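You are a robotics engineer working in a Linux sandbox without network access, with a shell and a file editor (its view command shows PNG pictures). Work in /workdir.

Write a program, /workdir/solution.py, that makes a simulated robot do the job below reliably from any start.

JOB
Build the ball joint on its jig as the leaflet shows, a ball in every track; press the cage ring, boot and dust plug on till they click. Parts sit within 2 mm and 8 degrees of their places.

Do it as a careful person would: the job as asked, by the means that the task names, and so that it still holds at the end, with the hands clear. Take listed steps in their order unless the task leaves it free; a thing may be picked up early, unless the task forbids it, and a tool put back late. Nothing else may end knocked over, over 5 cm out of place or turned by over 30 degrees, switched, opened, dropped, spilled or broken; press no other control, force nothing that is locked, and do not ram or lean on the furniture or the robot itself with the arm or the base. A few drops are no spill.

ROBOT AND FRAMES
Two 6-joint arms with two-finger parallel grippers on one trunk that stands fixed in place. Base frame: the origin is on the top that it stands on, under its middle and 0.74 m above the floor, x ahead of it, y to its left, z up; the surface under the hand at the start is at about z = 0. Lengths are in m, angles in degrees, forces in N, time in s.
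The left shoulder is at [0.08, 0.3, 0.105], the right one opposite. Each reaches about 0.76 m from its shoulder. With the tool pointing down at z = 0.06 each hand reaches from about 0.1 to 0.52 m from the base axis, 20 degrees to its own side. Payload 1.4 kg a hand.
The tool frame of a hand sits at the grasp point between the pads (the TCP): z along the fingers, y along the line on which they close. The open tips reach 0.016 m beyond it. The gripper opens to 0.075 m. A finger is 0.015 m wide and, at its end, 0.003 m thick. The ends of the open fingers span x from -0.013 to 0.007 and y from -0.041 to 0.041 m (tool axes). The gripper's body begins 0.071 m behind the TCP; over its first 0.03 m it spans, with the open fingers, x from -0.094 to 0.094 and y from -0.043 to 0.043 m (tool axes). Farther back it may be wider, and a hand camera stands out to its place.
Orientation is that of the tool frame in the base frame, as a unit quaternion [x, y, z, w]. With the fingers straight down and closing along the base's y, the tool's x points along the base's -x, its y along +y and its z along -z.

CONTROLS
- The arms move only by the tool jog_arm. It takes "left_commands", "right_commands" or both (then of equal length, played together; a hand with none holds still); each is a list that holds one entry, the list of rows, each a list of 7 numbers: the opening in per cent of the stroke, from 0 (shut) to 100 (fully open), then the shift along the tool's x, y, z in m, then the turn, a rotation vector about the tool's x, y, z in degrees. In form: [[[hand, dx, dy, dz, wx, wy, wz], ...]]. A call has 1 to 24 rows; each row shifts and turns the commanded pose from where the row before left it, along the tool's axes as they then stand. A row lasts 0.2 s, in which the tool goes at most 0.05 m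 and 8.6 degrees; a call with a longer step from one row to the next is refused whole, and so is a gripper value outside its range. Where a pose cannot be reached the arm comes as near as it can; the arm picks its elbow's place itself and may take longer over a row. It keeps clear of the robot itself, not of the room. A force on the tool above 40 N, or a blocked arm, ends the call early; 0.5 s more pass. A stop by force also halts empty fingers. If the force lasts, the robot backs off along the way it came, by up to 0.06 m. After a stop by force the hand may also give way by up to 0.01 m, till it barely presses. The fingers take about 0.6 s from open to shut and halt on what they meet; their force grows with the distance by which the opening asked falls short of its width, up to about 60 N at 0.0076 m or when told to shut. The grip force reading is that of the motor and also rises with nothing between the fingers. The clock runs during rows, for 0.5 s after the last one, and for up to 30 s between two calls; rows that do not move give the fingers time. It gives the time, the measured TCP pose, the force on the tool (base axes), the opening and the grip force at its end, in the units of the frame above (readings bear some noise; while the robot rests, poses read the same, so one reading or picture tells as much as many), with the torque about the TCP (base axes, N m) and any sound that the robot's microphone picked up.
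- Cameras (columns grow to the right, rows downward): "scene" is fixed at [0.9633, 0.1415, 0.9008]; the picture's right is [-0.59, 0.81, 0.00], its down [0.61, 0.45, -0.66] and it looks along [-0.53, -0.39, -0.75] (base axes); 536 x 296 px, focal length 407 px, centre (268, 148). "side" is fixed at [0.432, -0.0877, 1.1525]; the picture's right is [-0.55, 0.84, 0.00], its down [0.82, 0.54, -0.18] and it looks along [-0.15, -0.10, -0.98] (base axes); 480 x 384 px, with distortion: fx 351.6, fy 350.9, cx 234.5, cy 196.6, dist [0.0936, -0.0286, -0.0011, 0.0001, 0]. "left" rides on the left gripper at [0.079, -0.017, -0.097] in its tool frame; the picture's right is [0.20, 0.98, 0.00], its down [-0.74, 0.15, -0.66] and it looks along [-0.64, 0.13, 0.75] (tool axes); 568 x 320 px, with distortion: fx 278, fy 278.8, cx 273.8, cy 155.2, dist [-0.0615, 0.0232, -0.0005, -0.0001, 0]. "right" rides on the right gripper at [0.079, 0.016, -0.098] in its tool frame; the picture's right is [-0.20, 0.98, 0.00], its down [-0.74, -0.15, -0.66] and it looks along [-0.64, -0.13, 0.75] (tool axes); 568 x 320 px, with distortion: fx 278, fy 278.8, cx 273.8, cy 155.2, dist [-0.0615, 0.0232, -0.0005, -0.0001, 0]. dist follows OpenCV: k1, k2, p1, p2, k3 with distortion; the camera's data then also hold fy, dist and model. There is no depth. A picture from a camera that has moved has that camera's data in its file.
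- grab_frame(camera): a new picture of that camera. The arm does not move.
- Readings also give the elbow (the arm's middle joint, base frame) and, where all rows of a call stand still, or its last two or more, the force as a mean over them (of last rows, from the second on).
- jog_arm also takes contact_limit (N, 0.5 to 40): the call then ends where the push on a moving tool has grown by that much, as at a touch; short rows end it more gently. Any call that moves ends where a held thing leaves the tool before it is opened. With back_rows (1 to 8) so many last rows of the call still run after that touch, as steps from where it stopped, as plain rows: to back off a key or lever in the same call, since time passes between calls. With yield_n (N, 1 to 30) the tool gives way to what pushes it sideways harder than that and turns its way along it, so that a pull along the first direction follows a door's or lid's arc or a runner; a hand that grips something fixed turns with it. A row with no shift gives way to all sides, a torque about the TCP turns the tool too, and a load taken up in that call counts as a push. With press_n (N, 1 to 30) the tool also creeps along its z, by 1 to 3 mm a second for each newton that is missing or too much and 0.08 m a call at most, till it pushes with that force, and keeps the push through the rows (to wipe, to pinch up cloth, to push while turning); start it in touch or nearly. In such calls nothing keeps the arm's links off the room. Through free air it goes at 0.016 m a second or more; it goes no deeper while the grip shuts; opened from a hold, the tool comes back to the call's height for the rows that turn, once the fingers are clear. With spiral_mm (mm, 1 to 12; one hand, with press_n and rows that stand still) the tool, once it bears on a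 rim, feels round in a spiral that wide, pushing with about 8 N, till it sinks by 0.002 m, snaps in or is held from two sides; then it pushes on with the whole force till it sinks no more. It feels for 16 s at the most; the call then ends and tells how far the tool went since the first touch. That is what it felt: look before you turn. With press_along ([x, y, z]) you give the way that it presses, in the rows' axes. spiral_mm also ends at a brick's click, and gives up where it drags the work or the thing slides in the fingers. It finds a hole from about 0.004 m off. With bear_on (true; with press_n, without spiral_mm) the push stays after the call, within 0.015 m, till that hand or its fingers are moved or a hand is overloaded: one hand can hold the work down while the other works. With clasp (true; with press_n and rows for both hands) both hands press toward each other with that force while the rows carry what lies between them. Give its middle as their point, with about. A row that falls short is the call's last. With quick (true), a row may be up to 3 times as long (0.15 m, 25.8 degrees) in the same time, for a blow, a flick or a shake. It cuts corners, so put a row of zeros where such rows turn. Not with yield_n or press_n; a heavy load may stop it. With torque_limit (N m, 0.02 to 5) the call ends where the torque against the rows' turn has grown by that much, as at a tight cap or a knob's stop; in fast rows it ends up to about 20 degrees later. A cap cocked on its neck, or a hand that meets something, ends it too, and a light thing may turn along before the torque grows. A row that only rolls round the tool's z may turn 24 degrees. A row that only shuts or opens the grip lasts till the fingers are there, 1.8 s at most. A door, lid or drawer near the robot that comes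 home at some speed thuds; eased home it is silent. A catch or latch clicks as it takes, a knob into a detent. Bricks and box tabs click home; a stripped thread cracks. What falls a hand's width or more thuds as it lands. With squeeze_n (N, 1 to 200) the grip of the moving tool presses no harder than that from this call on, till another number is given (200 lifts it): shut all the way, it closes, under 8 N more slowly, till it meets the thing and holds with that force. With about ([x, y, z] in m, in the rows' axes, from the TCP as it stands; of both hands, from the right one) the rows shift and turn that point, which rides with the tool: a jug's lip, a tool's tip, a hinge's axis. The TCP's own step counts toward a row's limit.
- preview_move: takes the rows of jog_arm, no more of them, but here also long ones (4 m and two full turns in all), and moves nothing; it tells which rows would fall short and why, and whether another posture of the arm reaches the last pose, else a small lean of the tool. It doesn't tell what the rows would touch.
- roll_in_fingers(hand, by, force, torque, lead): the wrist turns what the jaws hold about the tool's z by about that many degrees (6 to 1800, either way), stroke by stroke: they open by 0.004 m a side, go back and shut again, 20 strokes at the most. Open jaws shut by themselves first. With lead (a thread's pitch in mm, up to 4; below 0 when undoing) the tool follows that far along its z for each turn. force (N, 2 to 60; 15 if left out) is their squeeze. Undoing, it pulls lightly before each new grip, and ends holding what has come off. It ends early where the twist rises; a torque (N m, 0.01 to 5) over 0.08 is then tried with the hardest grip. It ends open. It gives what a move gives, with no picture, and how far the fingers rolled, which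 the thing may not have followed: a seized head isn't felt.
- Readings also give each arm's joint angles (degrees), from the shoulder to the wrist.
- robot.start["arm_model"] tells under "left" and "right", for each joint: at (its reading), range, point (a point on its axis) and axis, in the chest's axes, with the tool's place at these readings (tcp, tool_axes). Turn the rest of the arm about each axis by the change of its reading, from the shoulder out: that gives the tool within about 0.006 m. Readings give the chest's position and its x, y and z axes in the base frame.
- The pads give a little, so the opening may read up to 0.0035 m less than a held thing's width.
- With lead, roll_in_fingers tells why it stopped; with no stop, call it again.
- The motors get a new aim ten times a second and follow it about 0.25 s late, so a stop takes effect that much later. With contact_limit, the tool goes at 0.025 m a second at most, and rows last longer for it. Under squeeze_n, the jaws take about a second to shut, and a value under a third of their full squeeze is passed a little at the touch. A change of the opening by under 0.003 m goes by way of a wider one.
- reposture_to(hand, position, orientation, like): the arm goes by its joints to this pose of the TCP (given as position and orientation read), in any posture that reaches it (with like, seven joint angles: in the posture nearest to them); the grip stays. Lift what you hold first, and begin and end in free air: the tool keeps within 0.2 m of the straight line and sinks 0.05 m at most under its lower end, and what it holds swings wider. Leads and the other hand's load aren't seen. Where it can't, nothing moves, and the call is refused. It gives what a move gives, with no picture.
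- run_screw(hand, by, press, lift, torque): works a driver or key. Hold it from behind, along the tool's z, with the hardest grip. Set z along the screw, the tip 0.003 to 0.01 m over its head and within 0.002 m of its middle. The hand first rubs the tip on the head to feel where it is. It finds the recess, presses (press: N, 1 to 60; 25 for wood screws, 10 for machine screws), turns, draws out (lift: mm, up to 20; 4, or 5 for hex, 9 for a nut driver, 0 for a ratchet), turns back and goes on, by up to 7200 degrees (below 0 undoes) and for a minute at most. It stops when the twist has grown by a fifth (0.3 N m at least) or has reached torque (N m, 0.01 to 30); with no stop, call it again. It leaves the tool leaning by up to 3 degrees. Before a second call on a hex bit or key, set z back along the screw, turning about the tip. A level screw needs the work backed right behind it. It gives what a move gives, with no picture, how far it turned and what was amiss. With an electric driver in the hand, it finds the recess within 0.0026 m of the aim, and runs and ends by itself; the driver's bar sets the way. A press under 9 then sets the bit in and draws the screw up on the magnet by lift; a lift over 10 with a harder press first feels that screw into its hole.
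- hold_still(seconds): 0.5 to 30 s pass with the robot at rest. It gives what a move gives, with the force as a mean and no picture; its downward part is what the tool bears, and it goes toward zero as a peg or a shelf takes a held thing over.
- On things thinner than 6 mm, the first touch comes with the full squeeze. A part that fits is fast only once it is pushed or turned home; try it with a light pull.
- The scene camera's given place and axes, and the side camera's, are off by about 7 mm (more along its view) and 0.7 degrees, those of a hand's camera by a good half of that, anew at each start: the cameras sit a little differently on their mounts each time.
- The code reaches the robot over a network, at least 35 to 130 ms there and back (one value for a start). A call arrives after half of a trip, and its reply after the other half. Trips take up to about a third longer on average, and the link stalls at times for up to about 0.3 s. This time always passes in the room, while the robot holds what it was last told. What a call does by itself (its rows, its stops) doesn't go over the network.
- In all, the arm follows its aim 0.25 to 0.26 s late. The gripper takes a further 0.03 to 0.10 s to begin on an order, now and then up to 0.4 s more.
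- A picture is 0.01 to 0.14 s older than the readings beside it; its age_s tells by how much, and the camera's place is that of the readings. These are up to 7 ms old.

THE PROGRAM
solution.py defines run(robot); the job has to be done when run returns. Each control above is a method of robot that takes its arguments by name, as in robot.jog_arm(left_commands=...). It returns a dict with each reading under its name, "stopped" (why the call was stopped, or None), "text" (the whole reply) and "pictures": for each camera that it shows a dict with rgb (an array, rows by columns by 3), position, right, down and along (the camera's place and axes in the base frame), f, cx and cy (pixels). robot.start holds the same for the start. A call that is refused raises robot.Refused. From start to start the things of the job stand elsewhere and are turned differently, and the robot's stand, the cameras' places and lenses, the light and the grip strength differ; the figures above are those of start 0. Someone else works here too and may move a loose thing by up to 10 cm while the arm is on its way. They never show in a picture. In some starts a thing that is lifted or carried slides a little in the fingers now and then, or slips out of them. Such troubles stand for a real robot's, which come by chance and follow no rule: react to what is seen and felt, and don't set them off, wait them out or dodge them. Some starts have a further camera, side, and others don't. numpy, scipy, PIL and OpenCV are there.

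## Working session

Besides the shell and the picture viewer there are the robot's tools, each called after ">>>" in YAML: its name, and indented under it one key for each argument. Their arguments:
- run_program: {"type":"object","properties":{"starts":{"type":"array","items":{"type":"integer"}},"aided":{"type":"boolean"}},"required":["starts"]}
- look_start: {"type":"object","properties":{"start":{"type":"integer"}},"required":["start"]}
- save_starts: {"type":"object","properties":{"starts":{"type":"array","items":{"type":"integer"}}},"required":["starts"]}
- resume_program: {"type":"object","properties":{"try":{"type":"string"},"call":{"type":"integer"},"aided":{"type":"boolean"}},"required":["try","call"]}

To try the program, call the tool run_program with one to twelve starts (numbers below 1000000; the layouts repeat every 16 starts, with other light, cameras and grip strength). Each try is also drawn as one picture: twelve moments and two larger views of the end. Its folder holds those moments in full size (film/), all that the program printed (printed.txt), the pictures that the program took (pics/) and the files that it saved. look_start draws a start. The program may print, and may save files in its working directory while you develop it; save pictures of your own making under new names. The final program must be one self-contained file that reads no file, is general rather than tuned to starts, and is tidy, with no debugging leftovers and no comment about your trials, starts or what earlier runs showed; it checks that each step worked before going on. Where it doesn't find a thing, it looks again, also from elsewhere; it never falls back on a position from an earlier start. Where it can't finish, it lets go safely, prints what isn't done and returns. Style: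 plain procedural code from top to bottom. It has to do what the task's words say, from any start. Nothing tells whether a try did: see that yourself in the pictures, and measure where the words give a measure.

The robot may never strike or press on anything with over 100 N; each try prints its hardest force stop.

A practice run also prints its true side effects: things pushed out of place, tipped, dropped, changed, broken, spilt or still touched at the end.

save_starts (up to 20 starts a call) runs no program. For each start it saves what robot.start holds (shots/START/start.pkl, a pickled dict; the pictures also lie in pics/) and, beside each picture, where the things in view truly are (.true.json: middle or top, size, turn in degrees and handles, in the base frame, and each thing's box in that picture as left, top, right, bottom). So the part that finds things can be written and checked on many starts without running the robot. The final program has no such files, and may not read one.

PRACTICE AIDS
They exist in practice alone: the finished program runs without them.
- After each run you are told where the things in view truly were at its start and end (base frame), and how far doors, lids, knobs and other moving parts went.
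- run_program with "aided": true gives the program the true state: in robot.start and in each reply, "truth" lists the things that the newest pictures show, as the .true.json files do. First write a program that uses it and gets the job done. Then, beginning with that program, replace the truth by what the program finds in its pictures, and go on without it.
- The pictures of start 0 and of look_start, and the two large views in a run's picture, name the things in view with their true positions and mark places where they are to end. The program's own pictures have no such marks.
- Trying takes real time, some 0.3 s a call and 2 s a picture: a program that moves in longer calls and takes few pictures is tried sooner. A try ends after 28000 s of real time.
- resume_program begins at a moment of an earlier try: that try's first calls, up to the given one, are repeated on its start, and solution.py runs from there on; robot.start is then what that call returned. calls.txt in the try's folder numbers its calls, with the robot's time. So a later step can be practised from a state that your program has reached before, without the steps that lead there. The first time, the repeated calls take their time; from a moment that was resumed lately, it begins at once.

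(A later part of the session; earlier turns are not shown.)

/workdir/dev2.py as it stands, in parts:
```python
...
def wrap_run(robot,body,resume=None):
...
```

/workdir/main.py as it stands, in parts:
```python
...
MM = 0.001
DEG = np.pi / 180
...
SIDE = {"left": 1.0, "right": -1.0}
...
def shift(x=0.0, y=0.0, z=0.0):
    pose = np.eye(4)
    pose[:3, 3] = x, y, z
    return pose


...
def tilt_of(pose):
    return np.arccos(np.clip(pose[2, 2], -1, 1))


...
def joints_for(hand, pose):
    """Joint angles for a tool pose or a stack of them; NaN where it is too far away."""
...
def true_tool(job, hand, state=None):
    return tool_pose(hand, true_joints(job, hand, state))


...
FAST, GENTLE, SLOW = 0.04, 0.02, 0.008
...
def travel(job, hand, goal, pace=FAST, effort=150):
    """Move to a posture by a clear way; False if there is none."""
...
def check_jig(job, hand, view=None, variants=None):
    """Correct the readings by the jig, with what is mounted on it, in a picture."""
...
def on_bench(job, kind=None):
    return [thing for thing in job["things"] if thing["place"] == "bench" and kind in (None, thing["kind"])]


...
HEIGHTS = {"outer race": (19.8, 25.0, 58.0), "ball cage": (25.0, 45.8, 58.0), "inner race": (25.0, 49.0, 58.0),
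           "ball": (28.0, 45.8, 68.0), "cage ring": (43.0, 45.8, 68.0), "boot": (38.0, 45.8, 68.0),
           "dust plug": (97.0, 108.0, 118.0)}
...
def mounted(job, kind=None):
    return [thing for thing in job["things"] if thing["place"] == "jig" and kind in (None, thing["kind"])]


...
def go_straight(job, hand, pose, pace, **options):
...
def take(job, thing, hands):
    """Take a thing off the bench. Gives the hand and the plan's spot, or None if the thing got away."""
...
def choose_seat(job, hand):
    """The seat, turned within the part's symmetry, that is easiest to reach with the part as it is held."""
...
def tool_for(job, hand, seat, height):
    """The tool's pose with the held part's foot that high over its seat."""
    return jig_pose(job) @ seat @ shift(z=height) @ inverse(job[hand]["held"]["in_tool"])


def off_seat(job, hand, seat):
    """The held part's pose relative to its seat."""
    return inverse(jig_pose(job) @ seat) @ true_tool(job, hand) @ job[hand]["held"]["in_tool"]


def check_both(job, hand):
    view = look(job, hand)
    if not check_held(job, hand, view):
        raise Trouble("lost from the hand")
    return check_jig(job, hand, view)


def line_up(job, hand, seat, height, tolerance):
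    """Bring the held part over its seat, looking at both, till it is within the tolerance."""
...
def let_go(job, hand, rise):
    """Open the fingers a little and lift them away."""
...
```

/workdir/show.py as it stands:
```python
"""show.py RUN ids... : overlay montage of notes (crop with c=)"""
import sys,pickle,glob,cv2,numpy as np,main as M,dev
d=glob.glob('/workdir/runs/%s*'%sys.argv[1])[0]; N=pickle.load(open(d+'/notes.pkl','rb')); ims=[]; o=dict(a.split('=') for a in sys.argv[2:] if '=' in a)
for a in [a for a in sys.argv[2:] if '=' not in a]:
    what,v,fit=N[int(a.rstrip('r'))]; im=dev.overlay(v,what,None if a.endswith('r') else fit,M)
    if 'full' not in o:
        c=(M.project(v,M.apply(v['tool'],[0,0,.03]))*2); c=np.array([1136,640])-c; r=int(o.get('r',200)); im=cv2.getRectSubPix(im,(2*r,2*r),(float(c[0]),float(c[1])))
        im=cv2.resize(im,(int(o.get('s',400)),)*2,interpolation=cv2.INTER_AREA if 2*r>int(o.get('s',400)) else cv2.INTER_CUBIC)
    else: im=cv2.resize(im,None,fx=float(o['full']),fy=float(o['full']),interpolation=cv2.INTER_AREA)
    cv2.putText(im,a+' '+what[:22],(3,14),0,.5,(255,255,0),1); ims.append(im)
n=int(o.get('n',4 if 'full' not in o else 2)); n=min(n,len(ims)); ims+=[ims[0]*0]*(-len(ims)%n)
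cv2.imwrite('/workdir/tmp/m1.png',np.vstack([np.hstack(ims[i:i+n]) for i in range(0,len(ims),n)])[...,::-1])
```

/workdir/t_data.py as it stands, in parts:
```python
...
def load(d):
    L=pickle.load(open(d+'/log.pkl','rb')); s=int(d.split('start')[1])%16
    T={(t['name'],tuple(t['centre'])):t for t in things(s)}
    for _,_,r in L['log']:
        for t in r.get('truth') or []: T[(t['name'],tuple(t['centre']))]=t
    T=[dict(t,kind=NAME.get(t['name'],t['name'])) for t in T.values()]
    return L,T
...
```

```bash
cd /workdir && grep -v '^  File\|Trace\| jig \|ball ' runs/013_start7/out.txt | cut -c1-400 | tail -60; N=$(python3 -c "import pickle;print(len(pickle.load(open('runs/013_start7/notes.pkl','rb'))))"); python3 show.py 013 $((N-14))r $((N-14)) $((N-10))r $((N-2))r r=190 s=380
```

```text
[(array([0.32, 0.9 ]), np.float64(0.034738843125524)), (array([0.24, 0.84]), np.float64(0.029816000163555144)), (array([0.25, 0.77]), np.float64(0.025588656961917877)), (array([0.26, 0.91]), np.float64(-0.007031217438634485))]
[(array([0.32, 0.9 ]), np.float64(0.034738843125524)), (array([0.24, 0.84]), np.float64(0.029816000163555144)), (array([0.07, 0.71]), np.float64(0.06438576830551028)), (array([0.04, 0.4 ]), np.float64(0.004342953860759735))]
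[(array([0.32, 0.9 ]), np.float64(0.034738843125524)), (array([0.24, 0.84]), np.float64(0.029816000163555144)), (array([0.07, 0.71]), np.float64(0.06438576830551028)), (array([0.04, 0.4 ]), np.float64(0.004342953860759735)), (array([ 0.14, -0.02]), 0.25), (array([ 0.21, -0.29]), np.float64(0.09160996973514557)), (array([ 0.49, -0.06]), np.float64(-0.004247483832295984))]
277  off [ 0.57 -0.41 49.34] -0.3 tilt 0.3 
279 #8 down [-0.51  0.85 42.47] 0.2 tilt 0.3 
282 #10 mounted 0.65 24 [281.41 300.92  35.04] y29.9 t0.1 
SNAP 282 ring clock None
285 #11 cage ring 0.85 200 [127.41 103.51   2.16] y-1.4 t1.0 TRUE c [130. 103.   6.] d [-2.61  0.62  2.16] yaw 23.0 tilt 0
287 #12 cage ring 0.83 200 [127.34 104.44   0.26] y-1.4 t1.3 TRUE c [130. 103.   6.] d [-2.66  1.58  0.26] yaw 23.0 tilt 0
290 #13 cage ring 0.79 200 [127.35 105.76   0.36] y-1.3 t1.2 TRUE c [130. 103.   6.] d [-2.63  2.89  0.36] yaw 23.0 tilt 0
293 #14 held cage ring 0.78 178 [126.79 106.56  23.84] y-0.9 t1.3 TRUE c [130. 104.  30.] d [-3.18  2.69 -0.16] yaw 24.0 tilt 0
SNAP 293 held clock None
297 #15 held cage ring 0.79 178 [282.61 273.15  68.48] y15.2 t0.4 TRUE c [285. 270.  76.] d [-2.42  3.17 -1.52] yaw -21.0 tilt 0
304 #17 held cage ring 0.82 177 [281.72 272.27  48.9 ] y15.8 t0.5 TRUE c [283. 269.  56.] d [-1.3   3.32 -1.1 ] yaw -20.0 tilt 1
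304  off [-0.45 -0.62 49.27] 0.8 tilt 0.5 
SNAP 304 lined clock None
45 0 True [ 0.24  1.31 44.99] 0.3034022725559942 [-1.8  0.9  0.9] None None
306 #19 held cage ring 0.75 179 [280.27 273.4   44.71] y14.9 t0.3 TRUE c [282. 270.  51.] d [-1.7   3.39 -0.29] yaw -21.0 tilt 1
   seen [ 0.22  1.03 44.54] 0.2999957587201761 [-2.56  0.18 20.57]
43 2 True [-0.09  0.3  43.44] 0.20735070030490252 [0.2 1.3 3.4] None None
308 #21 held cage ring 0.75 178 [280.75 272.81  43.55] y15.1 t0.6 TRUE c [282. 270.  51.] d [-1.19  2.79 -1.45] yaw -21.0 tilt 1
   seen [-0.07  0.58 43.62] 0.6237834892462264 [-2.32  0.2  20.44]
43 5 True [ 0.05  0.61 42.53] 0.11174312845046663 [ 6.8 -0.9  4.7] None None
310 #23 held cage ring 0.75 179 [280.83 272.98  42.43] y14.8 t0.3 TRUE c [282. 270.  50.] d [-1.2   2.99 -1.57] yaw -21.0 tilt 0
   seen [ 0.13  0.47 42.68] 0.24980201525764015 [-2.4   0.17 20.55]
43 10 True [ 0.11  0.47 42.47] 0.12599787883335883 [-2.2  2.2  7.7] None None
312 #25 held cage ring 0.76 179 [280.97 273.    42.36] y15.0 t0.2 TRUE c [282. 270.  50.] d [-1.05  3.   -1.64] yaw -21.0 tilt 0
   seen [ 0.17  0.33 42.49] 0.19535807036212557 [-2.49  0.17 20.66]
43 15 True [ 0.22  0.31 42.36] 0.13262466188730668 [-2.9  0.8 12.5] None None
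314 #27 held cage ring 0.75 179 [281.05 273.1   42.39] y14.9 t0.2 TRUE c [282. 270.  50.] d [-0.97  3.09 -1.61] yaw -21.0 tilt 0
   seen [ 0.22  0.32 42.49] 0.2318313214386985 [-2.49  0.18 20.63]
43 20 True [-0.49  0.14 41.86] 0.1294890717428503 [-0.9  3.6 17. ] None None
316 #29 held cage ring 0.76 179 [281.06 272.34  41.89] y15.0 t0.2 TRUE c [282. 270.  50.] d [-0.97  2.34 -2.11] yaw -21.0 tilt 0
   seen [-0.08  0.24 42.25] 0.24288137145843477 [-2.52  0.17 20.6 ]
dict_keys(['stopped', 'text', 'clock', 'left_position', 'left_orientation', 'left_ft_force', 'left_torque', 'left_opening', 'left_finger_force', 'left_joint angles', 'left_elbow', 'right_position', 'right_orientation', 'right_ft_force', 'right_torque', 'right_opening', 'right_finger_force', 'right_joint angles', 'right_elbow', "left joints allow a turn about the tool's z of", 'chest position', 'ch
left_position: [0.2785, 0.2692, 0.0613]
left_orientation: [-0.022, 0.999, 0.009, 0.037]
left_ft_force: [-0.9, 3.6, 17.0]
left_torque: [-0.23, -0.27, 0.02]
left_opening: 0.055
left_finger_force: 53.0
left_joint angles: [7.2, -3.7, 0.0, 122.2, 57.4, 91.6, 9.7]
left_elbow: [0.0629, 0.3, 0.3681]
right_position: [0.3966, -0.2949, 0.129]
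right_orientation: [0.001, 1.0, 0.006, -0.013]
right_ft_force: [0.3, 0.0, 0.1]
right_torque: [0.02, -0.02, 0.03]
right_opening: 0.0749
right_finger_force: 0.1
right_joint angles: [0.4, 26.1, 0.0, 71.8, 83.6, 89.3, 0.5]
right_elbow: [0.196, -0.299, 0.342]
left joints allow a turn about the tool's z of: [140.0, -110.0]
chest position: [0.0, -0.0001, 0.105]
chest axes: [[1.0, 0.0, 0.0002], [0.0, 1.0, 0.0002], [-0.0002, -0.0002, 1.0]]
```

View /workdir/tmp/m1.png

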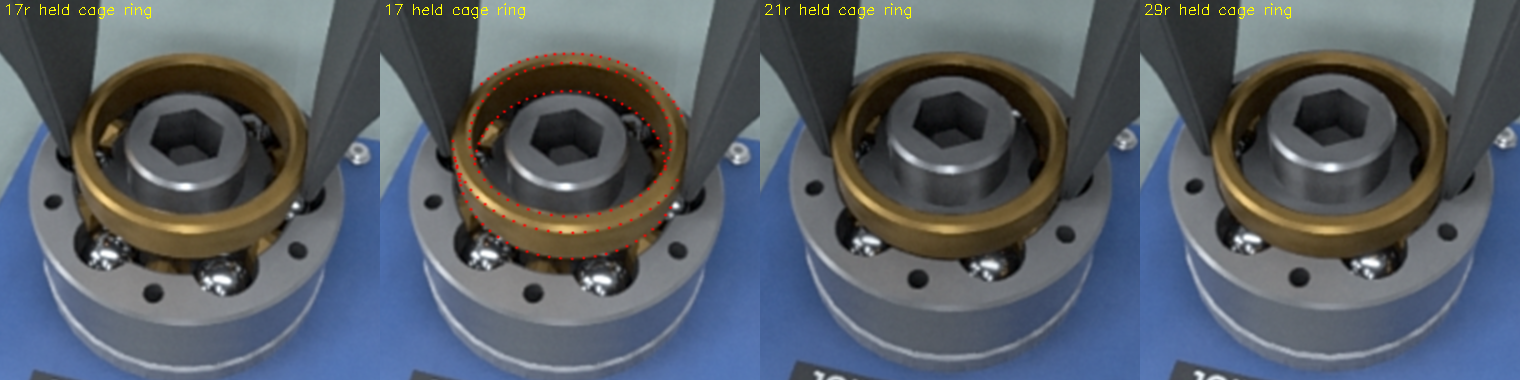

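```bash
cd /workdir && python3 -c "
import pickle
for d,b in (('010_start7',0),('011_start7',69),('012_start7',130),('013_start7',241)):
    L=pickle.load(open('runs/%s/log.pkl'%d,'rb'))['log']; K=None
    for i,(n,k,r) in enumerate(L):
        if n!='grab_frame':
            x=[l for l in r['text'].split('\n') if not l.startswith(('left','right','chest','clock'))]
            e=[(q,r[q]) for q in r if not q.startswith(('left','right','chest','clock','text','stopped','truth'))]
            if x or e: print(b+i+1,str(x)[:200],e)
"
```

```text
309 ['heard: snap'] [('heard', 'snap')]
```

```bash
cd /workdir
cat > solution.py <<'EOF'
import sys; sys.path.insert(0,'/workdir')
from main import *
import dev2
def trial(job,hand,steps):
    thing=job[hand]['held']; kind=thing['kind']; sits, meets, over = np.array(HEIGHTS[kind]) * MM
    seat = choose_seat(job, hand)
    travel(job, hand, joints_for(hand, tool_for(job, hand, seat, over)), GENTLE)
    check_both(job, hand)
    line_up(job, hand, seat, meets + 3 * MM, 0.6 * MM); job['snap']('lined'); thing['borne']=False
    for z,F in steps:
        ok=go_straight(job, hand, tool_for(job, hand, seat, z*MM), SLOW, push=np.array([0, 0, -F, 0, 0, 0.]))
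        r=job[hand]['reply']; off=off_seat(job,hand,seat); print(z,F,ok,off[:3,3]/MM,round(tilt_of(off)/DEG,1),job[hand]['force'],r.get('heard'),r['stopped'])
        check_both(job,hand); off=off_seat(job,hand,seat); print('   seen',off[:3,3]/MM,round(tilt_of(off)/DEG,1),thing['in_tool'][:3,3]/MM)
        if r.get('heard'): break
    go_straight(job, hand, true_tool(job,hand), SLOW, touching=True)
    thing['from_jig']=seat@off; let_go(job,hand,over-sits); check_jig(job,hand)
def body(job):
    hand='left'; thing=job[hand]['held']; seat=choose_seat(job,hand)
    for z,F in ((43,2),(43,8)):
        go_straight(job, hand, tool_for(job, hand, seat, z*MM), SLOW, push=np.array([0, 0, -F, 0, 0, 0.])); print(job[hand]['reply'].get('heard'))
    go_straight(job, hand, true_tool(job,hand), SLOW, touching=True)
    thing['from_jig']=seat@shift(z=.043); let_go(job,hand,.02); check_jig(job,hand)
    job['snap']('boot')
    HEIGHTS['boot']=(38,50,68)
    hand,spot=take(job,on_bench(job,'boot')[0],list(SIDE)); job['snap']('held')
    trial(job,hand,[(46,0),(42,0),(38,0),(38,4),(38,8),(38,12),(38,18),(38,24),(38,30)])
    job['snap']('plug')
    b=mounted(job,'boot')[0]['from_jig'][2,3]/MM; HEIGHTS['dust plug']=(b+59,b+70,b+80)
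    hand,spot=take(job,on_bench(job,'dust plug')[0],list(SIDE)); job['snap']('held')
    trial(job,hand,[(b+65,0),(b+59,0),(b+59,4),(b+59,8),(b+59,12),(b+59,18),(b+59,24)])
    job['snap']('end')
def run(robot): dev2.wrap_run(robot,body,('013_start7',304))
EOF
```

```text
(no output)
```

>>> resume_program:
  try: "013_start7"
  call: 304
  aided: true

```text
start 7: the program ran to its end; ended at 378 s after 70 calls; force stops 0; side effects: none; picture: runs/014_start7/film.png
truly, at the start (base frame, m): outer race middle [0.258, 0.452, 0.013], turned -5.0 degrees; ball cage middle [0.38, 0.516, 0.009], turned -9.0 degrees; inner race middle [0.404, 0.344, 0.017], turned 54.0 degrees; steel ball middle [0.449, 0.264, 0.008], turned -4.0 degrees; steel ball middle [0.418, 0.208, 0.008], turned 44.0 degrees; steel ball middle [0.138, 0.19, 0.008], turned -116.0 degrees; steel ball middle [0.191, 0.128, 0.008], turned -89.0 degrees; steel ball middle [0.257, 0.369, 0.008], turned 18.0 degrees; steel ball middle [0.146, -0.018, 0.008], turned 13.0 degrees; cage ring middle [0.13, 0.103, 0.006], turned 173.0 degrees; rubber boot middle [0.411, 0.018, 0.035], turned 155.0 degrees; dust plug middle [0.165, 0.242, 0.015], turned -37.0 degrees; stepped jaw middle [0.383, -0.119, 0.012], turned -87.0 degrees; stepped jaw middle [0.327, -0.119, 0.012], turned -96.0 degrees; leaflet middle [0.617, -0.4, 0.133], turned -90.0 degrees; leaflet middle [0.596, 0.145, 0.133], turned -93.0 degrees
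truly, at the end (base frame, m): outer race middle [0.283, 0.27, 0.033], turned -30.0 degrees; steel ball middle [0.283, 0.298, 0.036], turned 161.0 degrees; cage ring middle [0.282, 0.27, 0.05], turned -127.0 degrees; rubber boot middle [0.283, 0.27, 0.074], turned 169.0 degrees; dust plug middle [0.283, 0.27, 0.113], turned -54.0 degrees; stepped jaw middle [0.383, -0.119, 0.012], turned -87.0 degrees; stepped jaw middle [0.327, -0.119, 0.012], turned -96.0 degrees; leaflet middle [0.617, -0.4, 0.133], turned -90.0 degrees; stepped jaw middle [0.267, -0.119, 0.012], turned -86.0 degrees; ball holder middle [0.263, 0.035, 0.005], turned -90.0 degrees; probe cradle middle [0.408, -0.552, 0.018], turned -87.0 degrees; probe cradle middle [0.353, -0.552, 0.018], turned -95.0 degrees; leaflet middle [0.596, 0.145, 0.133], turned -93.0 degrees
```

```bash
cd /workdir && grep -v '^  File\|Trace\| jig ' runs/014_start7/out.txt | cut -c1-130 | sed 's/ yaw .*//' | tail -70
```

```text
snap
None
SNAP 310 boot clock None
313 #1 boot 0.67 332 [411.01  19.55   4.54] y0.1 t2.3 TRUE c [411.  18.  35.] d [-1.15  2.37  4.26]
315 #2 boot 0.67 340 [407.51  21.05   2.14] y0.0 t1.9 TRUE c [411.  18.  35.] d [-4.43  3.73  1.87]
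317 #3 boot 0.62 334 [405.98  21.9    0.85] y-0.0 t0.2 TRUE c [411.  18.  35.] d [-5.    4.01  0.6 ]
320 #4 held boot 0.56 311 [405.16  20.94  24.69] y0.8 t0.2 TRUE c [408.  18.  59.] d [-2.97  3.01  0.44]
SNAP 320 held clock None
322 #5 held boot 0.62 310 [282.73 274.83  72.02] y14.9 t0.8 TRUE c [285. 272. 105.] d [-2.74  2.99  1.76]
329 #7 held boot 0.61 307 [280.85 273.66  52.86] y15.3 t0.2 TRUE c [282. 271.  85.] d [-1.03  2.61  2.61]
329  off [-0.9   1.22 52.84] 0.3 tilt 0.3 
332 #9 held boot 0.62 310 [281.36 273.03  52.25] y13.9 t0.3 TRUE c [283. 270.  84.] d [-1.49  2.9   3.  ]
332  off [-0.04  0.51 52.34] -1.1 tilt 0.3 
SNAP 332 lined clock None
46 0 True [-0.26  0.54 45.54] 0.4 [ 3.3 -1.3  1.2] None None
334 #11 held boot 0.59 310 [281.18 273.24  45.59] y14.9 t0.3 TRUE c [283. 270.  78.] d [-1.72  3.39  2.34]
   seen [-0.07  0.37 45.7 ] 0.3 [ 5.32 -0.26 68.87]
42 0 True [-0.26  0.51 42.8 ] 0.1 [ 1.2 -0.7  3.6] None None
336 #13 held boot 0.61 309 [281.12 273.04  42.82] y15.5 t0.3 TRUE c [283. 270.  75.] d [-1.9   3.24  2.57]
   seen [-0.27  0.32 42.9 ] 0.4 [ 5.25 -0.37 68.86]
38 0 True [-0.44  0.15 41.4 ] 0.1 [-2.7  2.8  5.2] snap None
338 #15 held boot 0.60 309 [280.94 272.7   41.39] y15.4 t0.2 TRUE c [283. 270.  74.] d [-1.95  2.79  2.14]
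   seen [-0.39  0.03 41.6 ] 0.2 [ 5.29 -0.46 68.87]
SNAP 342 plug clock None
346 #18 dust plug 0.73 91 [162.99 244.77  -0.02] y4.0 t1.4 TRUE c [165. 242.  15.] d [-1.95  2.42 -0.52]
348 #19 dust plug 0.69 88 [163.04 243.22   0.23] y3.8 t1.3 TRUE c [165. 242.  15.] d [-2.27  1.31 -0.28]
350 #20 dust plug 0.65 78 [161.61 243.37  -0.  ] y3.8 t0.6 TRUE c [165. 242.  15.] d [-3.53  1.32 -0.5 ]
353 #21 held dust plug 0.74 56 [160.87 243.29  25.18] y3.5 t2.4 TRUE c [164. 242.  39.] d [-3.72  1.14  0.66]
SNAP 353 held clock None
356 #22 held dust plug 0.71 56 [281.31 270.99 120.13] y-14.9 t0.6 TRUE c [283. 269. 135.] d [-1.8   1.9  -0.37]
362 #24 held dust plug 0.74 55 [281.37 272.45 114.28] y-14.6 t0.3 TRUE c [282. 269. 129.] d [-0.72  3.44 -0.22]
362  off [  0.55  -0.43 114.5 ] -0.1 tilt 0.4 
SNAP 362 lined clock None
106.59754793941971 0 True [ -0.68  -0.62 106.84] 0.3 [ 0.1 -0.4  2.8] None None
364 #26 held dust plug 0.73 56 [279.74 272.24 107.14] y-14.7 t0.7 TRUE c [282. 270. 122.] d [-2.08  2.27 -0.36]
   seen [ -1.    -0.58 107.15] 0.7 [-0.26  0.17 32.05]
100.59754793941971 0 True [  1.03   0.38 104.11] 0.5 [ 4.1 -0.6  5.2] None None
366 #28 held dust plug 0.74 56 [282.41 272.86 104.03] y-14.3 t0.9 TRUE c [283. 270. 119.] d [-0.81  2.83 -0.48]
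   seen [  1.14   0.5  104.36] 0.9 [-0.49  0.19 32.15]
100.59754793941971 4 True [  1.02   0.25 102.57] 0.6 [-1.7 -1.1  6.3] None None
368 #30 held dust plug 0.75 56 [281.72 272.65 102.87] y-14.4 t0.3 TRUE c [283. 270. 117.] d [-1.34  2.64  0.37]
   seen [  0.68   0.29 102.97] 0.3 [-0.08  0.15 31.83]
100.59754793941971 8 True [ 0.39  0.53 99.27] 0.3 [ 0.3 -1.2  9.3] snap None
370 #32 held dust plug 0.75 56 [281.99 273.24  99.09] y-14.4 t0.6 TRUE c [283. 270. 114.] d [-1.15  3.18 -0.41]
   seen [ 0.85  0.62 99.29] 0.6 [-0.44  0.27 32.03]
SNAP 374 end clock None
```

```bash
cd /workdir
python3 show.py 014 2 4 15 17r 21 26 32 33r r=260 s=380
```

```text
(no output)
```

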